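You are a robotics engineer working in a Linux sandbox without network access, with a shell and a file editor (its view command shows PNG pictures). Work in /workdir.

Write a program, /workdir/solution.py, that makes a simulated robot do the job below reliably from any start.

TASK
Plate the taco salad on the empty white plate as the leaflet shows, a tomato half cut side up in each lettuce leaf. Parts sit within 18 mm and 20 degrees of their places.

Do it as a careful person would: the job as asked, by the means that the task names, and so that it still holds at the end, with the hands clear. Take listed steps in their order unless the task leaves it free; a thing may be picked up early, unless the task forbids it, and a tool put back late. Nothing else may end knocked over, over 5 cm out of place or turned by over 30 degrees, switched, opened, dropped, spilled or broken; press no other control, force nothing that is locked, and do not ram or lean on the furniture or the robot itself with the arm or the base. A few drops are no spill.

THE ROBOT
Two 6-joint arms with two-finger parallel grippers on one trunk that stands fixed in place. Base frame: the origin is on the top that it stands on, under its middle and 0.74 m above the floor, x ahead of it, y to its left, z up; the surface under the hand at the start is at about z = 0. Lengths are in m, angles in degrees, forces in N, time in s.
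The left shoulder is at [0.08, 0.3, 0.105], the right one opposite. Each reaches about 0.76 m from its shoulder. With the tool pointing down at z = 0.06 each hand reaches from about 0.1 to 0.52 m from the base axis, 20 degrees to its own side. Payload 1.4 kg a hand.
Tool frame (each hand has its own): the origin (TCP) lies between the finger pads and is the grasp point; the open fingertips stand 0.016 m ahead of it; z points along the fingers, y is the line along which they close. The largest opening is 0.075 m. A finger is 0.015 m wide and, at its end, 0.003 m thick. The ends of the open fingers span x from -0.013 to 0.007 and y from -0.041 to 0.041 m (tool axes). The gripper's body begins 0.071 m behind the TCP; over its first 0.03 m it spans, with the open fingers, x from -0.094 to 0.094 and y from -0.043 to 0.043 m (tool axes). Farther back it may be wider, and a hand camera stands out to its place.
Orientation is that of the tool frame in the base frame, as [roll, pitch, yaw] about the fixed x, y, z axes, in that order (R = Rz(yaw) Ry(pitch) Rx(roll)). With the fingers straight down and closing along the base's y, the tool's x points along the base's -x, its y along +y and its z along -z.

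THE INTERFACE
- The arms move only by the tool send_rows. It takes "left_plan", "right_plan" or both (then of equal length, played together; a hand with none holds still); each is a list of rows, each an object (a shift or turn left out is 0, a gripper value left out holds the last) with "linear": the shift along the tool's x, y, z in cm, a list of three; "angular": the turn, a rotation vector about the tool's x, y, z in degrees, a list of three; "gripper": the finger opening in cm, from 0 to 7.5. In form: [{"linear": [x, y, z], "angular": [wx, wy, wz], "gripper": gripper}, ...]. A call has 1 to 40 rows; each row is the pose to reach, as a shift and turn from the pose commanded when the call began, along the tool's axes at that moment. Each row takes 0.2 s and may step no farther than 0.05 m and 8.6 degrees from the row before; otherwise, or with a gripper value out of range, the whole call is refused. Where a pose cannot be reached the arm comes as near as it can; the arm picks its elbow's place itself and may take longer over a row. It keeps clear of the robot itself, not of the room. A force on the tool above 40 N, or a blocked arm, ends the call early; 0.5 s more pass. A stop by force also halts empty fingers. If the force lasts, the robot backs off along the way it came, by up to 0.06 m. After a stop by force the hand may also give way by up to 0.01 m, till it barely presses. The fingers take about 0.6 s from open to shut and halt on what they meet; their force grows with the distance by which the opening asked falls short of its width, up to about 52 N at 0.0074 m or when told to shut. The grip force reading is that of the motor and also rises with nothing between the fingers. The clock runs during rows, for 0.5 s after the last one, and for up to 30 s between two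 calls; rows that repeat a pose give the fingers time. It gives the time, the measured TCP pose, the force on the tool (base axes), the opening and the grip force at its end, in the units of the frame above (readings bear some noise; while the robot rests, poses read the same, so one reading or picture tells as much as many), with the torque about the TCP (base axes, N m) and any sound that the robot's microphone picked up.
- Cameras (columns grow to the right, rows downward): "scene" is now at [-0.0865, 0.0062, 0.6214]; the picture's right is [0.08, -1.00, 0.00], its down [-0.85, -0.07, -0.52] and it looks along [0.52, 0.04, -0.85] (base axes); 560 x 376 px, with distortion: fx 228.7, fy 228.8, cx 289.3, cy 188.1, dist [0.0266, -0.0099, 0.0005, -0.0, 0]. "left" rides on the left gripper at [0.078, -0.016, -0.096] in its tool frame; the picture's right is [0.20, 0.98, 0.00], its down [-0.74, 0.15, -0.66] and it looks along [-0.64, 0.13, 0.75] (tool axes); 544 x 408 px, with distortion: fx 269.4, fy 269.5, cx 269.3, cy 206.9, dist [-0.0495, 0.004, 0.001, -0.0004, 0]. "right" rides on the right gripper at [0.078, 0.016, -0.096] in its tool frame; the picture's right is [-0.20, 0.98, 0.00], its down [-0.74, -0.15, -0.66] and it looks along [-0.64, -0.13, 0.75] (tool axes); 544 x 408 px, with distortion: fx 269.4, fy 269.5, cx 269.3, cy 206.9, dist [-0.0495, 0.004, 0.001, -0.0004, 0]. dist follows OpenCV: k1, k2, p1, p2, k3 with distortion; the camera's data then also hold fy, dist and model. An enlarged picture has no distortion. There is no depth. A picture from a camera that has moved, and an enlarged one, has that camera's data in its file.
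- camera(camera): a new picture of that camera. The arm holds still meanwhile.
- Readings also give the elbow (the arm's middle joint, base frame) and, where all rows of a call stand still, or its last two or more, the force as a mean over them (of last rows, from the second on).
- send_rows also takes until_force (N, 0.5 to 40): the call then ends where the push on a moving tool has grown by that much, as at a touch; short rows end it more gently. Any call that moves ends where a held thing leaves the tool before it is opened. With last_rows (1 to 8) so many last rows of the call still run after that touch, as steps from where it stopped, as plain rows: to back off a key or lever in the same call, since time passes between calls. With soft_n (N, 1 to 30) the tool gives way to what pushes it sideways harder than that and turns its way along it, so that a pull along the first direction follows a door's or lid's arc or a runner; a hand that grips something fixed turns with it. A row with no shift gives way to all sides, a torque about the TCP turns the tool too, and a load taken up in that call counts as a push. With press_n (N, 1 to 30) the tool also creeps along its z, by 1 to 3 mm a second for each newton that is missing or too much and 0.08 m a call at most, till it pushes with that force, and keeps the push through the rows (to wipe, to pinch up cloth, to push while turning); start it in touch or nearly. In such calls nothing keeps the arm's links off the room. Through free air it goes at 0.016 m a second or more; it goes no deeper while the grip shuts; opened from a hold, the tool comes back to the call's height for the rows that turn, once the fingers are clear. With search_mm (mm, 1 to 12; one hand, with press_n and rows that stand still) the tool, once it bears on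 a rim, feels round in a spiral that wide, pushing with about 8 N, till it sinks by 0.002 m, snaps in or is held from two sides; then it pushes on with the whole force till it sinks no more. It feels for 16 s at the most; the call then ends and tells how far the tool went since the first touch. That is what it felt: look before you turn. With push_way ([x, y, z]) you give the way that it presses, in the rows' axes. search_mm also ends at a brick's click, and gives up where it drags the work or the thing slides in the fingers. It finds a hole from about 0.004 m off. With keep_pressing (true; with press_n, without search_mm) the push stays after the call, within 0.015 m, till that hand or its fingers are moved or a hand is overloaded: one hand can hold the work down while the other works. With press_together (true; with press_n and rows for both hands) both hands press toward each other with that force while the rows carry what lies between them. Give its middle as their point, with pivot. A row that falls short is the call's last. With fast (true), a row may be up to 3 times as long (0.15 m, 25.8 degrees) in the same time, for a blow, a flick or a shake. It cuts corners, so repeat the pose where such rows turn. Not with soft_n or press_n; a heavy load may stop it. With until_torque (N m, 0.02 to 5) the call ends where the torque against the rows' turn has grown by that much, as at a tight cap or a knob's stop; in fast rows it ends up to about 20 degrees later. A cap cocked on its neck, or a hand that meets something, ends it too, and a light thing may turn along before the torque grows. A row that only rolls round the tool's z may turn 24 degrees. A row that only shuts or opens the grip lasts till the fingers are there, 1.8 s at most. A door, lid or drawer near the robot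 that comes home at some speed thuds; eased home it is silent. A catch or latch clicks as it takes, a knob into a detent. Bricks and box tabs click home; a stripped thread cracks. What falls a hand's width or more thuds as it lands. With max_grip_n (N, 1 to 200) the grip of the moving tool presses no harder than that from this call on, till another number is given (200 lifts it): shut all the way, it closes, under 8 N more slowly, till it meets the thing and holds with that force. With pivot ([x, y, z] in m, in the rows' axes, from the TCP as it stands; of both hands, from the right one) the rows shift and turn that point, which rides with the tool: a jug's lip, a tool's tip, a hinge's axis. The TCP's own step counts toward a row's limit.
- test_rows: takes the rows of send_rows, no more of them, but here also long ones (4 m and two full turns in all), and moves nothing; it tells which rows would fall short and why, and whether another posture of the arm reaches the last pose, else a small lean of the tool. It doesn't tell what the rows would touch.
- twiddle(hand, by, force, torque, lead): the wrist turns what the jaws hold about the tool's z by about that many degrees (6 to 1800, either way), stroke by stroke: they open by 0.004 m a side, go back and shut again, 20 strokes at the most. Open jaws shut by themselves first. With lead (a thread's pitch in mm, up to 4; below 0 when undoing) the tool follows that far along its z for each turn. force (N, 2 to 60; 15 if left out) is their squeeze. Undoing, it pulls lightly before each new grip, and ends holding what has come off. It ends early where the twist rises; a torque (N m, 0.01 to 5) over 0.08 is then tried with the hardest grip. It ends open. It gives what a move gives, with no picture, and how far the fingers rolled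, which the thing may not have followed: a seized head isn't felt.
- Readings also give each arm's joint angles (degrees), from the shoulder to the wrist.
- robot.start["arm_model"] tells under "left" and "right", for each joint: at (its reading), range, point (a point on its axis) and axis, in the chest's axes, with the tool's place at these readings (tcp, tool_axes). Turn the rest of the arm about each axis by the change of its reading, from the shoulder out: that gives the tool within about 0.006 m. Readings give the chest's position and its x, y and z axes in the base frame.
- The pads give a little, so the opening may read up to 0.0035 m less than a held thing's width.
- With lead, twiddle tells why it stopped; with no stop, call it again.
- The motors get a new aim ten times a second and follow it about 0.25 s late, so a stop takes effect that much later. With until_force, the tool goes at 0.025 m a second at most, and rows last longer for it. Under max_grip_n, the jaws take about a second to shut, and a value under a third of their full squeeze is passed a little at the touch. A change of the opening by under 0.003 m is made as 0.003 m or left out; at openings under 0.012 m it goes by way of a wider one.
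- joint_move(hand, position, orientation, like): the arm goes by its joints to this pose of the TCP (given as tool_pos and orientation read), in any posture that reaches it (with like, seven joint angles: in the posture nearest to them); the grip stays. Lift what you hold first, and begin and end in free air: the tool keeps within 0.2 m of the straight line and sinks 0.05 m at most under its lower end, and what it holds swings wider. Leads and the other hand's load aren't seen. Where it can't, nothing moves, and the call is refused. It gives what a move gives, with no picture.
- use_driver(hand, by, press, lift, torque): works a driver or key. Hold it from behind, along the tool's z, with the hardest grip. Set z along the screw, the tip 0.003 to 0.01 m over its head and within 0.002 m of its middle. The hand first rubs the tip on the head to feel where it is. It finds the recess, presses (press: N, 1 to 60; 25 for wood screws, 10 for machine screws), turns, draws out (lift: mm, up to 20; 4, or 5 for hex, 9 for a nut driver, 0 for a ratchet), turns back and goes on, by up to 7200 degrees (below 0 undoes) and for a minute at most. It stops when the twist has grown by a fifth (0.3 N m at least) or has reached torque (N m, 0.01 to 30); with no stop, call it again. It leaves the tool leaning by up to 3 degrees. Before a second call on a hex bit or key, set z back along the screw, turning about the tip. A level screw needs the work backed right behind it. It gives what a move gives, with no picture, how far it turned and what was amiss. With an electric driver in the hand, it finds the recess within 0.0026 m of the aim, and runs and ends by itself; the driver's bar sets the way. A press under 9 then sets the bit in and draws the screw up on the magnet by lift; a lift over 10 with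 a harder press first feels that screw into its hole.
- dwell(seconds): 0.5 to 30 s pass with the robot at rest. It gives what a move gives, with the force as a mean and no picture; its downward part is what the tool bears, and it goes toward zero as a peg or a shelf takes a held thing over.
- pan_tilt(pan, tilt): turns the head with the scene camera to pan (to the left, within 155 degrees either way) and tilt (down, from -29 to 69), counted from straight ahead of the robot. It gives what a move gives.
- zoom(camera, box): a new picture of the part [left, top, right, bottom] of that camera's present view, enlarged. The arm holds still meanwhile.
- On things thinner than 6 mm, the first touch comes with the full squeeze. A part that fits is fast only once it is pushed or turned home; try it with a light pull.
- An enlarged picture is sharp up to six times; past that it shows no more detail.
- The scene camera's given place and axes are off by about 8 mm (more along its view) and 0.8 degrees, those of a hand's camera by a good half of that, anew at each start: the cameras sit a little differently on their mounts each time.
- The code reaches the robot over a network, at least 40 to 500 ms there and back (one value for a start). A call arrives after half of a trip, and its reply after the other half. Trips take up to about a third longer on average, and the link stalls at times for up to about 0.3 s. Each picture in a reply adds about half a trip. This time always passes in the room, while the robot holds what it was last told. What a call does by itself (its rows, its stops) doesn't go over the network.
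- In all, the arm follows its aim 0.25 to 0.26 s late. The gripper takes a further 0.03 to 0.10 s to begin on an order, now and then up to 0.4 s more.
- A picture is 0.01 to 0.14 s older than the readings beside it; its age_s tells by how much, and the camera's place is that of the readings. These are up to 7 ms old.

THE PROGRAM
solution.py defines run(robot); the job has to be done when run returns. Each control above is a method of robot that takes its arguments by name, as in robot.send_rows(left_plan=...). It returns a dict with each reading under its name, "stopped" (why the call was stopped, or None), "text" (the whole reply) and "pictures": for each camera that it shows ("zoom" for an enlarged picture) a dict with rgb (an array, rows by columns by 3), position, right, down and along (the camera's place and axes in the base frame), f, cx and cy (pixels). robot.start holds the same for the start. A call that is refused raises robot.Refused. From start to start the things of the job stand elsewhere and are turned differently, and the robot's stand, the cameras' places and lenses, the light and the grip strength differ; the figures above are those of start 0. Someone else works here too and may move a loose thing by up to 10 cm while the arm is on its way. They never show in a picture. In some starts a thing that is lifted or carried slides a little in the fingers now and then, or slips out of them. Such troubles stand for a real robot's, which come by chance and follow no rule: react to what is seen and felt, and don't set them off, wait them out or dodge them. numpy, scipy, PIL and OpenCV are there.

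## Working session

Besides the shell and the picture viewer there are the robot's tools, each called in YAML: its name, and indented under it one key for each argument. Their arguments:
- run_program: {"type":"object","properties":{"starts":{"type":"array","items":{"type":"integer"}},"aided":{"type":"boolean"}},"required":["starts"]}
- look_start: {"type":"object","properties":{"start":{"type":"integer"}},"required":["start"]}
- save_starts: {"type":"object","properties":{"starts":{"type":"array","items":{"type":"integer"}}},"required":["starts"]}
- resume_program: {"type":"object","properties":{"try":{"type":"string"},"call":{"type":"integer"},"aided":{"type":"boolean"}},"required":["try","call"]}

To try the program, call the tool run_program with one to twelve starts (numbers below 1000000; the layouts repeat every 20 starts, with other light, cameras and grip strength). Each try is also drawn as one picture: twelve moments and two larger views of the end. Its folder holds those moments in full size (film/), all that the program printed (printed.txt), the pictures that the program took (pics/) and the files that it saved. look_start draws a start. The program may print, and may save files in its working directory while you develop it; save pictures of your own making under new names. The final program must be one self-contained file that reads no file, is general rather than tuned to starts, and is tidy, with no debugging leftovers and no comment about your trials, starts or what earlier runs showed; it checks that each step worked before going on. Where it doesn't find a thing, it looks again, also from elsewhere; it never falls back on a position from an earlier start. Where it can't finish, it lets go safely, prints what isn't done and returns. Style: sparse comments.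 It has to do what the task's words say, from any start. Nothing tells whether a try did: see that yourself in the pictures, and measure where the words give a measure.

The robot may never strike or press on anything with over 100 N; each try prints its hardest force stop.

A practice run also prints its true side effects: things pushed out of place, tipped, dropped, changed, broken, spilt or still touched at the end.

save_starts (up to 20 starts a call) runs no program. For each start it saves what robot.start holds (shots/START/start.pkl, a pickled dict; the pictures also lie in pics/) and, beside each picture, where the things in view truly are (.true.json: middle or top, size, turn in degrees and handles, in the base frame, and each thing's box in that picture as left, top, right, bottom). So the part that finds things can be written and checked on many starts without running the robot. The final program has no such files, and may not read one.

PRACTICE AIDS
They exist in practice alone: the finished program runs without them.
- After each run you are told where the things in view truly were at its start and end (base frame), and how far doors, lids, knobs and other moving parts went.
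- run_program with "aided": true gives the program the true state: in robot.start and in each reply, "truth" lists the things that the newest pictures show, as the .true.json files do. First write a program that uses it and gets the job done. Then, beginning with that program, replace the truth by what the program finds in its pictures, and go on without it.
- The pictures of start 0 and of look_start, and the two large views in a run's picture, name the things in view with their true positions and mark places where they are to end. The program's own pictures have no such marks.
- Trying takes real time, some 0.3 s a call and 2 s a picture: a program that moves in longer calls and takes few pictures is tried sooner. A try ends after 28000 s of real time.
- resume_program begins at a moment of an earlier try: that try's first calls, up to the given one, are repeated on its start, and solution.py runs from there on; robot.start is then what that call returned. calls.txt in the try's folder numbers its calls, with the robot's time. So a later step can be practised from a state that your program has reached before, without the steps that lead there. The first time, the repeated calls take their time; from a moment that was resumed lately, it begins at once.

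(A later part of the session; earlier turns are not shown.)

View /workdir/runs/012_start14/film.png

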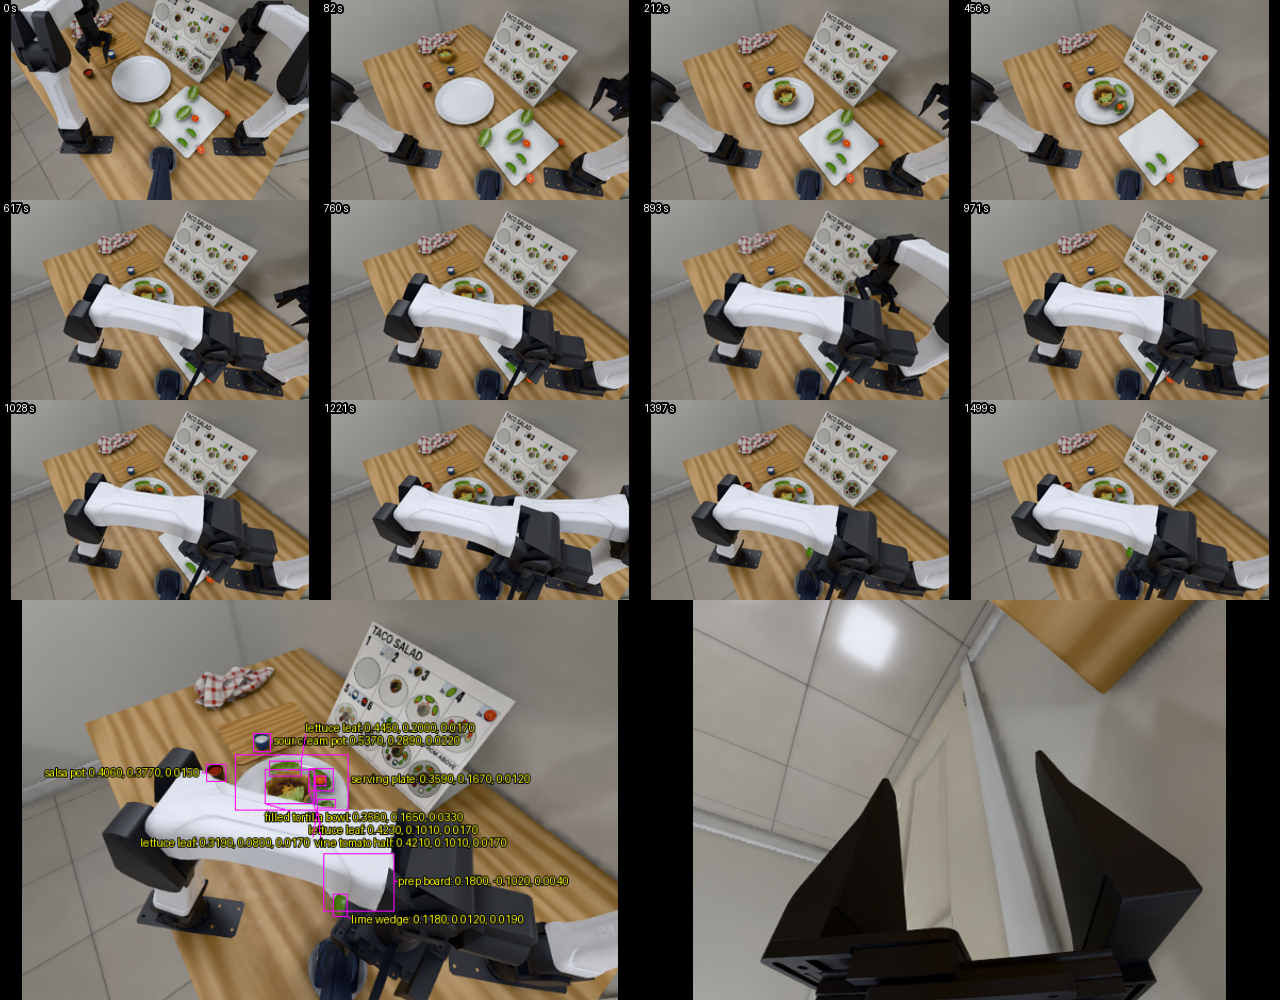

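```bash
cd /workdir && ls && wc -l src/* dev/*.py && cat build.sh && cat src/a_base.py src/b_arm.py
```

```text
__pycache__
build.sh
dev
pics
runs
shots
solution.py
src
start0
   208 src/a_base.py
   188 src/b_arm.py
   238 src/c_vision.py
   155 src/d_calib.py
   210 src/e_table.py
   169 src/f_plan.py
   334 src/g_main.py
    66 dev/camfit.py
    24 dev/crops.py
    62 dev/data_main.py
     7 dev/ed.py
    29 dev/jfit.py
    42 dev/kin.py
    31 dev/lib.py
    27 dev/rect.py
    20 dev/rep.py
    96 dev/spy.py
    17 dev/t_cal.py
    38 dev/t_det.py
    21 dev/t_det2.py
    28 dev/t_fit.py
    28 dev/t_plan.py
    11 dev/t_refit.py
    53 dev/t_shape.py
    26 dev/t_views.py
    23 dev/tips.py
    46 dev/truecam.py
     9 dev/v.py
  2206 total
#!/bin/sh
cd /workdir
if [ "$1" = final ]; then cat src/*.py | grep -v '#D$' > solution.py; else cat src/*.py dev/spy.py > solution.py; fi
python -m py_compile solution.py
"""Plates the taco salad as the leaflet shows."""
import cv2
import numpy as np
from scipy.ndimage import map_coordinates
from scipy.optimize import least_squares
from scipy.spatial.transform import Rotation

DEG = np.pi / 180
UP = np.array([0.0, 0.0, 1.0])
DOWN = np.diag([-1.0, 1.0, -1.0])


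# ---------------------------------------------------------------- geometry

def rot(vector):
    vector = np.asarray(vector, float)
    if vector.ndim == 1:
        return cv2.Rodrigues(vector)[0]
    return Rotation.from_rotvec(vector).as_matrix()


def rotvec(matrix):
    return Rotation.from_matrix(matrix).as_rotvec()


def rot_z(angle):
    return rot(np.multiply.outer(angle, UP))


def pose(R=None, p=(0.0, 0.0, 0.0)):
    R, p = np.eye(3) if R is None else R, np.asarray(p, float)
    T = np.zeros(np.broadcast_shapes(R.shape[:-2], p.shape[:-1]) + (4, 4))
    T[..., :3, :3], T[..., :3, 3], T[..., 3, 3] = R, p, 1.0
    return T


def inv(T):
    return np.linalg.inv(T)


def apply(T, points):
    moved = points @ T[..., :3, :3].swapaxes(-1, -2)
    return moved + (T[:3, 3] if T.ndim == 2 else T[..., None, :3, 3])


def shifted(T, by):
    return pose(p=by) @ T


def nudged(T, x):
    """T shifted by x[:3] and turned about its own origin by x[3:6], both in base axes."""
    return pose(rot(x[..., 3:6]) @ T[:3, :3], T[:3, 3] + x[..., :3])


def wrap(angle, period=2 * np.pi):
    return (angle + period / 2) % period - period / 2


def heading(angle):
    return np.stack([np.cos(angle), np.sin(angle), np.zeros_like(angle)], -1)


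def swing(axis):
    """The shortest turn that takes the vertical to this axis."""
    across = np.cross(UP, axis)
    size = np.linalg.norm(across, axis=-1, keepdims=True)
    return across / np.maximum(size, 1e-9) * np.arctan2(size, axis[..., 2:])


def tilt_of(T):
    return np.arccos(np.clip(T[..., 2, 2], -1, 1))


def yaw_of(T):
    R = rot(-swing(T[:3, 2])) @ T[:3, :3]
    return np.arctan2(R[1, 0], R[0, 0])


def levelled(T):
    return pose(rot_z(yaw_of(T)), T[:3, 3])


def turn_from(T, poses):
    return 0.0 if T is None else np.linalg.norm(rotvec(poses[..., :3, :3] @ T[:3, :3].T), axis=-1)


def gap(a, b):
    """The distance between two poses, seen from above."""
    return np.linalg.norm(a[:2, 3] - b[:2, 3])


def ring(a, z, b=None, count=48):
    t = np.linspace(0, 2 * np.pi, count, endpoint=False)
    return np.stack([a * np.cos(t), (a if b is None else b) * np.sin(t), np.full(count, z)], 1)


class View:
    """A picture with its camera's lens and pose."""

    def __init__(self, picture, white=None):
        self.rgb, self.white = picture['rgb'], white
        self.size = np.array(self.rgb.shape[1::-1])
        self.focal = np.array([picture['f'], picture.get('fy', picture['f'])])
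        self.centre = np.array([picture['cx'], picture['cy']])
        self.dist = np.array(picture.get('dist', np.zeros(5)), float)
        axes = np.array([picture['right'], picture['down'], picture['along']]).T
        self.given = self.T = pose(rot(rotvec(axes)), picture['position'])
        self.blocked = np.zeros(self.rgb.shape[:2], bool)

    def flat(self, points, T=None):
        """Base-frame points on the camera's image plane at unit depth."""
        T = self.T if T is None else T
        local = (points - T[:3, 3]) @ T[:3, :3]
        return local[..., :2] / np.maximum(local[..., 2:], 0.01)

    def project(self, points, T=None):
        xy = self.flat(points, T)
        x, y = xy[..., 0], xy[..., 1]
        r2 = np.minimum(x * x + y * y, 2.5)
        k1, k2, p1, p2, k3 = self.dist
        radial = 1 + r2 * (k1 + r2 * (k2 + r2 * k3))
        bent = np.stack([x * radial + 2 * p1 * x * y + p2 * (r2 + 2 * x * x),
                         y * radial + 2 * p2 * x * y + p1 * (r2 + 2 * y * y)], -1)
        return bent * self.focal + self.centre

    def unbend(self, pixels):
        xy = (np.asarray(pixels, float).reshape(-1, 1, 2) - self.centre) / self.focal
        return cv2.undistortPoints(xy, np.eye(3), self.dist)[:, 0]

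    def rays(self, pixels):
        xy = self.unbend(pixels)
        return np.c_[xy, np.ones(len(xy))] @ self.T[:3, :3].T

    def on_level(self, pixels, z):
        rays = self.rays(pixels)
        return self.T[:3, 3] + rays * (z - self.T[2, 3]) / np.minimum(rays[:, 2:], -0.02)

    def box(self, points):
        pixels = self.project(points)
        low = np.clip(pixels.min(0), 0, self.size - 40)
        return [int(edge) for edge in (*low, *np.clip(pixels.max(0), low + 40, self.size))]

    def cover(self, points):
        """The pixels that the convex hull of these points covers."""
        mask = np.zeros(self.rgb.shape[:2], np.uint8)
        pixels = np.clip(self.project(points), -8000, 8000).round().astype(np.int32)
        return cv2.fillConvexPoly(mask, cv2.convexHull(pixels), 1).astype(bool)


# -------------------------------------------------------------- kinematics

class Chain:
    """Forward and closed-form inverse kinematics of one arm."""

    USED = [0, 1, 3, 4, 5, 6]
    SQUARE = np.array([0, 0, 90, 90, 90, 0]) * DEG

    def __init__(self, start, side):
        model = start['arm_model'][side]
        chest = pose(np.array(start['chest axes']).T, start['chest position'])
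        self.at = np.radians(model['at'])[self.USED]
        self.limits = np.radians(model['range'])[self.USED]
        self.points = apply(chest, np.array(model['point'])[self.USED])
        axes = np.array(model['axis'])[self.USED] @ chest[:3, :3].T
        self.axes = axes / np.linalg.norm(axes, axis=1, keepdims=True)
        self.tool = chest @ pose(rot(rotvec(np.array(model['tool_axes']).T)), model['tcp'])

        links = self.links(self.SQUARE)
        points = np.array([apply(T, p) for T, p in zip(links, self.points)])
        axes = np.array([T[:3, :3] @ a for T, a in zip(links, self.axes)])
        self.signs = np.sign(axes.sum(1))
        self.base = points[0] * [1, 1, 0]
        wrist = np.array([points[5, 0], points[5, 1], points[4, 2]])
        self.wrist = apply(inv(links[-1] @ self.tool), wrist)
        plane = [complex(p[0] - self.base[0], p[2]) for p in (*points[1:4], wrist)]
        self.shoulder, (self.upper, self.fore, self.last) = plane[0], np.diff(plane)

    def links(self, q):
        T, result = np.eye(4), []
        for R, p in zip(rot(self.axes * (q - self.at)[:, None]), self.points):
            T = T @ pose(R, p - R @ p)
            result.append(T)
        return result

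    def forward(self, q):
        return self.links(q)[-1] @ self.tool

    def azimuth(self, T):
        w = T[..., :3, :3] @ self.wrist + T[..., :3, 3] - self.base
        return np.arctan2(w[..., 1], w[..., 0])

    def inverse(self, T):
        w = T[..., :3, :3] @ self.wrist + T[..., :3, 3] - self.base
        azimuth = np.arctan2(w[..., 1], w[..., 0])
        R = rot_z(-azimuth) @ T[..., :3, :3] @ DOWN
        pitch = np.arctan2(R[..., 0, 2], R[..., 2, 2])
        sway = -np.arcsin(np.clip(R[..., 1, 2], -1, 1))
        roll = np.arctan2(R[..., 1, 0], R[..., 1, 1])
        span = np.hypot(w[..., 0], w[..., 1]) + 1j * w[..., 2] - self.last * np.exp(-1j * pitch) - self.shoulder
        a, b = abs(self.upper), abs(self.fore)
        bend = np.arccos(np.clip((abs(span) ** 2 - a * a - b * b) / (2 * a * b), -1, 1))
        lift = np.angle(self.upper * (a + b * np.exp(-1j * bend)) / span)
        elbow = bend - np.angle(self.upper / self.fore)
        turns = np.stack([azimuth, lift, elbow, pitch - lift - elbow, sway, roll], -1)
        return self.SQUARE + self.signs * turns

    def margin(self, q):
        return np.minimum(q - self.limits[:, 0], self.limits[:, 1] - q).min(-1)


# -------------------------------------------------------------------- arms

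class Trouble(Exception):
    pass


def finger_points(opening, side):
    sections = [(0.016, -0.008, 0.006, 0.003), (0.006, -0.014, 0.007, 0.0042), (-0.004, -0.02, 0.007, 0.0054),
                (-0.016, -0.027, 0.008, 0.007), (-0.026, -0.033, 0.009, 0.0105), (-0.036, -0.039, 0.01, 0.014),
                (-0.047, -0.045, 0.011, 0.018), (-0.06, -0.052, 0.014, 0.023)]
    return np.array([[x, side * (opening / 2 + out), z] for z, back, front, thick in sections
                     for x, out in ((back, 0), (back, thick), ((back + front) / 2, thick), (front, thick), (front, 0))])


RAIL = np.array([[x, y, -0.071] for x in np.linspace(-0.09, 0.016, 5) for y in (-0.06, 0, 0.06)])
BODY = np.vstack([RAIL] + [[[x, y, z] for y in (-0.032, 0, 0.032)]
                           for x, z in ((0.066, -0.08), (0.1, -0.1), (-0.125, -0.15), (-0.16, -0.15))])


def rows_for(poses, shift, turn):
    """How many rows of this length each step between these poses takes."""
    steps = inv(poses[:-1]) @ poses[1:]
    return np.maximum(np.linalg.norm(steps[:, :3, 3], axis=1) / shift, turn_from(np.eye(4), steps) / turn)


class Head:
    """The scene camera."""

    def __init__(self, robot):
        self.robot, self.seat, self.white, self.view = robot, np.eye(4), None, None

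    def look(self):
        self.view = View(self.robot.camera(camera='scene')['pictures']['scene'], self.white)
        self.view.T = self.view.given @ self.seat
        return self.view

    def zoom(self, points):
        view = View(self.robot.zoom(camera='scene', box=self.view.box(points))['pictures']['zoom'], self.white)
        view.T = self.view.given @ self.seat @ inv(self.view.given) @ view.given
        return view


class Arm:
    """One arm. Poses given to it and read from it are true ones, by its calibration."""

    def __init__(self, robot, side):
        self.robot, self.side = robot, side
        self.chain = Chain(robot.start, side)
        self.offsets = np.zeros(6)
        self.take(robot.start)
        self.aim = self.read
        self.lens = View(robot.start['pictures'][side])
        self.mount = self.lens.T = inv(self.read) @ self.lens.given
        self.seat, self.white = np.eye(4), None
        self.reserve = 4 * DEG
        self.parked = False

    def take(self, reply):
        R = Rotation.from_euler('xyz', reply[self.side + '_orientation'], degrees=True).as_matrix()
        self.read = pose(R, reply[self.side + '_tool_pos'])
        self.width = reply[self.side + '_gripper_width']
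        self.reply = reply

    def true_pose(self, read, offsets):
        q = self.chain.inverse(read)
        return self.chain.forward(q + offsets) @ inv(self.chain.forward(q)) @ read

    @property
    def tool(self):
        return self.true_pose(self.read, self.offsets)

    def look(self, points=None):
        """A view from the hand, enlarged on these points if any are given."""
        if points is None:
            picture = self.robot.camera(camera=self.side)['pictures'][self.side]
        else:
            box = self.lens.box(apply(inv(self.tool @ self.seat), points))
            picture = self.robot.zoom(camera=self.side, box=box)['pictures']['zoom']
        view = View(picture, self.white)
        view.T = self.tool @ self.seat @ inv(self.read) @ view.given
        if self.white is not None:
            own = view.cover(apply(self.tool, RAIL))
            for side in (-1, 1):
                own |= view.cover(apply(self.tool, finger_points(self.width, side)))
            dark = (blurred(view.rgb, 0.8) / self.white).max(2) < 0.3
            view.blocked = grown(grown(own, view.focal[0] / 40) & dark, view.focal[0] / 130)
        return view

    def slack(self, T):
        """How far the wrist and the elbow, and how far all joints, stay from their limits."""
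        q = self.chain.inverse(T)
        stretch = np.minimum(self.chain.limits[3, 1] - np.maximum(q[..., 3], q[..., 3] - self.offsets[3] - DEG),
                             (q[..., 2] - self.chain.limits[2, 0]) / 3) - self.reserve
        rest = np.minimum(self.chain.margin(q), self.chain.margin(q - self.offsets)) - 3 * DEG
        return stretch, np.minimum(stretch, rest)

    def leaned(self, T):
        """The poses T, leaned outward just as far as the wrist needs to reach them."""
        result = T.reshape(-1, 4, 4).copy()
        for _ in range(90):
            short = self.slack(result)[0] < 0
            if not short.any():
                break
            axis = heading(self.chain.azimuth(result[short]) - np.pi / 2)
            result[short, :3, :3] = rot(axis * DEG / 2) @ result[short, :3, :3]
        return result.reshape(T.shape)

    def between(self, A, B):
        """Close-set poses from A to B, along a line that keeps off the arm's foot."""
        t = np.linspace(0, 1, 60)
        ends = []
        for T in (A, B):
            x, y, z = T[:3, 3] - self.chain.base
            local = pose(rot_z(-np.arctan2(y, x)) @ T[:3, :3] @ DOWN)
            ends.append(np.r_[np.arctan2(y, x), np.hypot(x, y), z, yaw_of(local), swing(local[:3, 2])])
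        (a0, r0, z0), (a1, r1, z1) = ends[0][:3], ends[1][:3]
        mix = ends[0] + np.outer(t, ends[1] - ends[0])
        sweep = np.clip(abs(a1 - a0), 1e-4, 3.0)
        radius = r0 * r1 * np.sin(sweep) / (r0 * np.sin(t * sweep) + r1 * np.sin((1 - t) * sweep))
        radius = np.maximum(radius, min(r0, r1, 0.26))
        R = rot_z(mix[:, 0]) @ rot(mix[:, 4:]) @ rot_z(mix[:, 3]) @ DOWN
        return pose(R, self.chain.base + heading(mix[:, 0]) * radius[:, None] + np.outer(mix[:, 2], UP))

    def send(self, poses, grip=None, **options):
        """Plays these poses, given as the motors read them. Tells whether all were played."""
        for first in range(0, len(poses), 40):
            steps = inv(self.aim) @ np.array(poses[first:first + 40])
            rows = [{'linear': (T[:3, 3] * 100).tolist(), 'angular': np.degrees(rotvec(T[:3, :3])).tolist()}
                    for T in steps]
            if grip is not None:
                for row in rows:
                    row['gripper'] = float(np.clip(grip * 100, 0, 7.5))
            reply = self.robot.send_rows(**{self.side + '_plan': rows}, **options)
            self.take(reply)
            if reply['stopped'] or 'out of reach' in reply['text']:
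                self.aim = self.read
                return False
            self.aim = self.aim @ steps[-1]
        return True

    def move(self, *goals, speed=0.2, grip=None):
        """Goes through these poses with a soft start and stop. Tells whether it got there."""
        here = self.true_pose(self.aim, self.offsets)
        path = np.concatenate([self.between(A, B) for A, B in zip((here, *goals), goals)])
        path = self.leaned(path)
        q = self.chain.inverse(path) - self.offsets
        along = np.r_[0, np.cumsum(rows_for(path, 0.2 * speed, 7.5 * DEG) + 1e-9)]
        self.parked = False
        for count in range(int(along[-1]) + 3, 2 * int(along[-1]) + 20):
            pace = np.minimum(1, 0.4 * np.minimum(np.arange(count) + 1, count - np.arange(count)))
            marks = np.cumsum(pace) / pace.sum() * along[-1]
            joints = np.stack([np.interp(marks, along, joint) for joint in q.T], 1)
            poses = np.array([self.aim] + [self.chain.forward(row) for row in joints])
            if rows_for(poses, 0.049, 8.4 * DEG).max() < 1:
                break
        return self.send(poses[1:], grip)

    def approach(self, goal, back):
        """Comes slowly onto the goal, taking out the error that shows at a stop shortly before it."""
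        near = shifted(goal, back)
        if not self.move(near, speed=0.1):
            return False
        miss = self.tool[:3, 3] - near[:3, 3]
        log('  miss', miss * 1e3, np.degrees(rotvec(self.tool[:3, :3] @ near[:3, :3].T)), level=2)  #D
        if turn_from(near, self.tool) > 8 * DEG:
            self.reserve += 2 * DEG
            return False
        if np.linalg.norm(miss) > 0.018 or not self.move(shifted(goal, -miss), speed=0.04):
            return False
        rest = self.tool[:3, 3] - goal[:3, 3]
        log('  at', rest * 1e3, self.reply[self.side + '_contact_force'], self.reply['stopped'], level=2)  #D
        if np.abs(rest).max() > 0.0025:
            self.move(shifted(goal, -miss - np.clip(rest, -0.004, 0.004)), speed=0.04)
            log('  miss', miss * 1e3, rest * 1e3, 'then', (self.tool[:3, 3] - goal[:3, 3]) * 1e3)  #D
        return True

    def grip(self, opening, force=None):
        self.send([self.aim], opening, **({'max_grip_n': force} if force else {}))

    def park(self):
        out = np.sign(self.chain.base[1]) * np.pi / 2
        spot = self.chain.base + 0.28 * heading(out) + 0.16 * UP
        if not self.parked:
            here = self.tool
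            self.parked = self.move(shifted(here, UP * max(0, 0.12 - here[2, 3])), pose(rot_z(out) @ DOWN, spot),
                                    speed=0.22)
```

```bash
cd /workdir && cat src/g_main.py
```

```text
# ----------------------------------------------------------------- the job

MOST_TRIES = 5


def name_of(place):
    kind, bearing = place
    return kind if bearing is None else f'{kind} at {bearing} degrees'


class Cook:
    def __init__(self, robot):
        self.robot = robot
        self.head = Head(robot)
        self.arms = [Arm(robot, side) for side in ('left', 'right')]
        self.table = Table(self.head)
        self.planner = Planner(self.table, self.arms)
        self.tries = {place: 0 for step in STEPS for place in step}
        self.passed = set()

    def park(self):
        for arm in self.arms:
            arm.park()

    def find_setting(self):
        """Finds the plate and the leaflet."""
        table = self.table
        for pan, tilt in ((8, 54), (-20, 50), (35, 50), (8, 40)):
            self.robot.pan_tilt(pan=pan, tilt=tilt)
            view = self.head.look()
            table.plate = find_plate(view)
            table.leaflet = None if table.plate is None else find_leaflet(view, table.plate)
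            if table.leaflet is not None:
                self.head.white = plate_colour(view, table.plate)
                return
        raise Trouble('the plate or the leaflet was not found')

    def view_plate(self, arm):
        """Views of the plate from the hand and from the head, taken while the plate stood still."""
        table = self.table
        for _ in range(4):
            x, y, _ = table.plate - arm.chain.base
            shots = []
            for roll, back, height in ((-1.2, 0.07, 0.1), (0.0, 0.08, 0.11), (1.2, 0.07, 0.1), (0.3, 0.075, 0.075)):
                yaw = np.arctan2(y, x) + roll * np.sign(arm.chain.base[1])
                arm.move(pose(rot_z(yaw) @ DOWN, table.plate - back * heading(yaw) + height * UP), grip=0.075)
                shots.append((arm.look(), arm.read))
            arm.park()
            moved = table.follow_plate(self.head.look())
            overview = self.head.zoom(ring(0.17, 0.02) + table.plate)
            if max(moved, table.follow_plate(overview)) < 0.008:
                arm.white = np.mean([plate_colour(view, table.plate) for view, _ in shots], 0)
                return arm, shots, overview
        raise Trouble('the plate does not stand still')

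    def prepare(self):
        table = self.table
        self.park()
        self.find_setting()
        calibrate(self.head, [self.view_plate(arm) for arm in self.arms])
        table.follow_plate(self.head.look())
        found = find_leaflet(self.head.view, table.plate)
        table.leaflet = table.leaflet if found is None else found
        table.facing = table_direction(self.head.view, yaw_of(table.leaflet))
        log('facing', table.facing / DEG, round(yaw_of(table.leaflet) / DEG, 1), 'plate', table.plate * 1e3)  #D

    def search_by_hand(self, kind):
        """Looks over the table from the hands, for a part that the head doesn't see."""
        table = self.table
        for arm in self.arms:
            side = np.sign(arm.chain.base[1])
            to_plate = arm.chain.azimuth(pose(DOWN, table.plate))
            for azimuth, out in ((to_plate, 0.42), (to_plate, 0.2), (-1.2 * side, 0.2), (-0.3 * side, 0.25),
                                 (-0.2 * side, 0.42), (0.3 * side, 0.4), (0.4 * side, 0.2), (1.1 * side, 0.2)):
                tool = arm.leaned(pose(rot_z(azimuth) @ DOWN, arm.chain.base + out * heading(azimuth) + 0.13 * UP))
                if kind in table.missing() and self.planner.hand_room(tool[None], 0.075, None, tool)[0] > 0.02:
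                    arm.move(tool, grip=0.075)
                    table.detect([Matcher(arm.look(), tool[:3, 3] * [1, 1, 0])])
            arm.park()

    def target(self, place):
        """The pose that the leaflet shows for this place; a tomato's is the middle of the leaf that lies there."""
        kind, bearing = place
        angle = (bearing or 0) * DEG
        out = 0 if bearing is None else CIRCLE
        T = self.table.layout @ pose(rot_z(angle + FACING.get(kind, 0)), out * heading(angle))
        leaf = self.occupant(('leaf', bearing), 1.5) if kind == 'tomato' else None
        if leaf:
            return resting(kind, pose(T[:3, :3], leaf.T[:3, 3]), FLOOR + LEAF_FLOOR)
        return resting(kind, T, FLOOR)

    def fault(self, part, place):
        """How far the part is from this place, as a share of what is allowed."""
        target = self.target(place)
        turn = wrap(yaw_of(part.T) - yaw_of(target), PERIOD[part.kind]) if part.kind in ('leaf', 'lime') else 0.0
        return max(gap(part.T, target) / 0.018, abs(turn) / (20 * DEG), tilt_of(part.T) / (32 * DEG))

    def occupant(self, place, leeway=None):
        leeway = leeway or (0.82 if place in self.passed or self.tries[place] > 1.9 else 0.62)
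        return next((part for part in self.table.parts
                     if part.kind == place[0] and self.fault(part, place) < leeway), None)

    def open_places(self):
        """The places still to be filled in the first step that has any."""
        self.passed |= {place for place in self.tries if self.occupant(place)}
        for step in STEPS:
            places = [place for place in step if not self.occupant(place) and self.tries[place] < MOST_TRIES]
            if places:
                return places
        return []

    def choose(self, places):
        """The next move: the place, the part, the arm, and the spot to stop at if it can't go straight there."""
        table, transfer = self.table, self.planner.transfer
        settled = [self.occupant(place, None if tries < MOST_TRIES else 2) for place, tries in self.tries.items()]
        pairs = [(place, part, self.target(place)) for place in places for part in table.parts
                 if part.kind == place[0] and part not in settled]
        pairs = ([pair for pair in pairs if gap(pair[1].T, pair[2]) < 0.04]
                 or [pair for pair in pairs if table.on_plate(pair[1].T)] or pairs)
        options = [(transfer(arm, part, target)[0] + 8 * gap(part.T, target), place, part, arm, None)
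                   for place, part, target in pairs for arm in self.arms]
        direct = min((option[0] for option in options), default=0)
        for part, (place, _, target) in {pair[1]: pair for pair in pairs}.items():
            if direct > (NEVER if part.stops else 7) and part.stops < 4:
                spot = self.planner.halfway(part, target)
                options += [(transfer(arm, part, spot, True)[0] + 6 + 8 * gap(part.T, target), place, part, arm, spot)
                            for arm in self.arms]
        log('options', [(round(o[0], 1), o[1][1], o[3].side[0], o[4] is not None) for o in sorted(options, key=lambda o: o[0])[:2]])  #D
        return min(options, key=lambda option: option[0])[1:] if options else None

    def hover(self, arm, part, tool):
        """Looks at the part from above this tool pose. Gives how far it is from where it was reckoned."""
        above = shifted(tool, 0.06 * UP)
        if arm.parked:
            arm.move(shifted(above, UP * max(0, 0.125 - above[2, 3])), above, grip=0.075)
        else:
            arm.move(shifted(arm.tool, 0.02 * UP), shifted(above, 0.02 * UP), above)
        before = part.T
        matcher = Matcher(arm.look(part.surroundings(0.035)), part.T[:3, 3])
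        seen = self.table.track(matcher, part, 0.01, close=True)
        log('  hover', part.kind, seen, part.verdict, 'shift', (part.T - before)[:3, 3] * 1e3, 'z', round(part.points[:, 2].min() * 1e3, 1), 'tilt', round(tilt_of(part.T) / DEG), truth_of(part))  #D
        keep_view('hover', matcher.view, part, before, arm)  #D
        if seen is False or seen is None and not self.table.on_plate(part.T):
            self.planner.failed.append(tool)
            raise Trouble(f'the {part.kind} is not where it was')
        return (part.T - before)[:3, 3] * [1, 1, 0]

    def plan_pick(self, arm, part, target, free):
        """The tool's pose and opening for the grasp, checked by the hand's camera."""
        shift, tool = np.zeros(3), self.planner.transfer(arm, part, target, free)[1]
        for _ in range(3):
            if tool is None:
                break
            shift += self.hover(arm, part, tool)
            planned, tool = tool, self.planner.transfer(arm, part, target, free, shift, tool)[1]
            if tool is not None and gap(tool, planned) < 0.025 and turn_from(planned, tool) < 25 * DEG:
                width = HOLDS[part.kind][0]
                room = self.planner.hand_room(tool[None], width + 0.011, part, part.T, shift)[0]
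                return tool, width + 2 * np.clip(room + 0.002, 0.004, 0.011)
        raise Trouble(f'no grasp on the {part.kind} is in reach')

    def pick(self, arm, part, tool, opening):
        width, squeeze, _ = HOLDS[part.kind]
        self.planner.failed.append(tool)
        arm.move(shifted(tool, -0.04 * tool[:3, 2]), grip=opening, speed=0.1)
        if not arm.approach(tool, -0.02 * tool[:3, 2]):
            raise Trouble(f'the hand did not get to the {part.kind}')
        arm.grip(0.0, squeeze)
        log('  shut', arm.width, arm.reply[arm.side + '_grasp_force'], 'tilt', round(np.degrees(np.arccos(-tool[2, 2]))), 'opening', round(opening * 1e3))  #D
        if not gripping(arm, part):
            raise Trouble(f'the fingers missed the {part.kind}')
        self.planner.failed.pop()

    def in_hand(self, arm, part, grasp, view):
        """The grasp as the hand's camera shows it. Its distance from the camera is taken as known."""
        expected = arm.tool @ inv(grasp)
        matcher = Matcher(view, expected[:3, 3])
        sight = (expected - view.T)[:3, 3] / np.linalg.norm((expected - view.T)[:3, 3])
        loose = 0.12 if part.kind in PERIOD else 0.03

        def cost(poses):
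            slid = (poses - expected)[:, :3, 3]
            return (matcher.misfit(part.kind, poses) + (slid @ sight / 0.006) ** 2
                    + 0.02 * np.log1p((slid ** 2).sum(1) / 0.003 ** 2) + 0.03 * (turn_from(expected, poses) / loose) ** 2)

        T = search(cost, expected, np.repeat([0.004, loose], 3))
        verdict = matcher.verdict(part.kind, T)
        log('  in hand', round(verdict, 2), arm.tool[:3, :3].T @ (T - expected)[:3, 3] * 1e3, np.degrees(arm.tool[:3, :3].T @ rotvec(T[:3, :3] @ expected[:3, :3].T)), arm.width, truth_of(Part(part.kind, T)))  #D
        keep_view('hand', view, Part(part.kind, T), expected, arm)  #D
        return inv(T) @ arm.tool if verdict < 1.1 else grasp

    def carry(self, arm, part, end):
        """Brings the part to above this tool pose."""
        grasp = inv(part.T) @ arm.tool
        arrived = arm.move(*self.planner.route(arm, part, arm.tool, end), speed=0.15)
        part.T = arm.tool @ inv(grasp)
        if not gripping(arm, part):
            raise Trouble(f'the {part.kind} slipped')
        if not arrived:
            raise Trouble(f'the arm was stopped with the {part.kind}')

    def hand_error(self, arm, view):
        """How far the hand truly is from where it is reckoned, by the plate's rim; None if the rim isn't there."""
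        plate = self.table.plate
        edges, x = match_rim(view, plate, arm.tool[:3, 3], (0.004, 0.012), (14, 7, 3))
        ahead = (PLATE_RIM + plate)[(PLATE_RIM + plate - view.T[:3, 3]) @ view.T[:3, 2] > 0.04]
        due = np.isfinite(sample(woodiness(view), view.project(ahead))).sum() if len(ahead) else 0
        log('  rim', len(edges[0]), due, x[:3] * 1e3)  #D
        if due > 30 and len(edges[0]) < 0.25 * due:
            return None
        return x[:3] * (len(edges[0]) > 15)

    def put(self, arm, part, target, free):
        grasp, tool, error = inv(part.T) @ arm.tool, None, None
        for _ in range(4):
            planned, (cost, tool) = tool, self.planner.set_down(arm, part, grasp, target, free, tool)
            log('  set down', round(cost, 1), 'tilt', round(np.degrees(np.arccos(-tool[2, 2]))), 'lean', round(tilt_of(tool @ inv(grasp)) / DEG), 'off', ((tool @ inv(grasp)) - target)[:3, 3] * 1e3, level=1 if planned is not None else 2)  #D
            if cost > 80:
                raise Trouble(f'there is no way to set the {part.kind} down')
            if planned is not None and gap(tool, planned) < 0.02 and turn_from(planned, tool) < 20 * DEG:
                break
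            self.carry(arm, part, tool)
            view = arm.look()
            grasp = self.in_hand(arm, part, grasp, view)
            part.T = arm.tool @ inv(grasp)
            error = self.hand_error(arm, view)
            if error is None and not free:
                raise Trouble('the plate is not where it was')
        error = np.zeros(3) if error is None else error
        self.lower(arm, part, shifted(tool, 0.001 * UP - error))
        part.T = resting(part.kind, levelled(shifted(part.T, error)), apply(target, SHAPES[part.kind])[:, 2].min())
        self.let_go(arm)
        arm.move(shifted(arm.tool, 0.025 * UP), grip=0.075)
        view = arm.look()
        error = self.hand_error(arm, view)
        if error is not None:
            view.T = shifted(view.T, error)
            self.table.track(Matcher(view, part.T[:3, 3]), part, 0.005, close=True)
        log('  put', part.verdict, (part.T - target)[:3, 3] * 1e3, 'yaw', round(wrap(yaw_of(part.T) - yaw_of(target), np.pi) / DEG), 'tilt', round(tilt_of(part.T) / DEG), truth_of(part))  #D
        keep_view('put', view, part, target, arm)  #D

    def lower(self, arm, part, tool):
        """Comes down with the part onto this tool pose."""
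        grasp = inv(part.T) @ arm.tool
        arm.move(shifted(tool, UP * (arm.tool[2, 3] - tool[2, 3])), speed=0.1)
        arm.approach(tool, 0.014 * UP)
        part.T = arm.tool @ inv(grasp)
        if gripping(arm, part) and arm.tool[2, 3] > tool[2, 3] + 0.012:
            raise Trouble(f'the {part.kind} did not come down')

    def let_go(self, arm):
        arm.grip(min(max(arm.width + 0.009, 0.016), 0.075))
        back = shifted(arm.tool, -0.025 * arm.tool[:3, 2])
        arm.move(back, shifted(back, 0.025 * UP), speed=0.08)

    def put_back(self, arm, part, start):
        """Returns a part that is still held to where it was taken from."""
        try:
            if gripping(arm, part):
                self.carry(arm, part, start)
                self.lower(arm, part, shifted(start, 0.001 * UP))
        except Trouble as trouble:
            print(trouble)

    def bring(self, place, part, arm, spot):
        """Moves the part to its place, or to this spot on the way."""
        table, free = self.table, spot is not None
        target = spot if free else self.target(place)
        tool, opening = self.plan_pick(arm, part, target, free)
        if self.occupant(place) is part:
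            return
        self.tries[place] += 0 if free else 0.6
        riders = [(other, inv(part.T) @ other.T) for other in table.parts
                  if other.kind == 'tomato' and holds(part, other.T)]
        start = None
        try:
            self.pick(arm, part, tool, opening)
            start = arm.tool
            for rider, _ in riders:
                table.parts.remove(rider)
            self.put(arm, part, target, free)
        except (Trouble, self.robot.Refused):
            if start is not None:
                self.put_back(arm, part, start)
            self.let_go(arm)
            raise
        finally:
            for rider, seat in riders * (start is not None):
                rider.T = part.T @ seat
                table.parts.append(rider)

    def work(self):
        self.prepare()
        for _ in range(50):
            self.park()
            self.table.survey()
            report(self)  #D
            places = self.open_places()
            if not places:
                return
            choice = self.choose(places)
            if choice is None:
                self.tries[places[0]] += 2
                self.search_by_hand(places[0][0])
                continue
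            place, part, _, spot = choice
            self.tries[place] += 0.4 if spot is None else 0.2
            part.stops += spot is not None
            try:
                self.bring(*choice)
            except (Trouble, self.robot.Refused) as trouble:
                print(f'{trouble}; looking again')


def gripping(arm, part):
    """Whether the opening is that of this part between the fingers."""
    width = HOLDS[part.kind][0]
    return max(width - 0.011, 0.0015) < arm.width < width + 0.004


def run(robot):
    robot = Spy(robot)  #D
    cook = Cook(robot)
    atexit.register(final, cook)  #D
    try:
        cook.work()
        undone = [name_of(place) for place in cook.tries if not cook.occupant(place, 1)]
        print('Not done: ' + ', '.join(undone) if undone else 'The taco salad is plated.')
    except (Trouble, robot.Refused) as trouble:
        print(f'The salad is not plated: {trouble}')
    cook.park()
    final(cook)  #D
```

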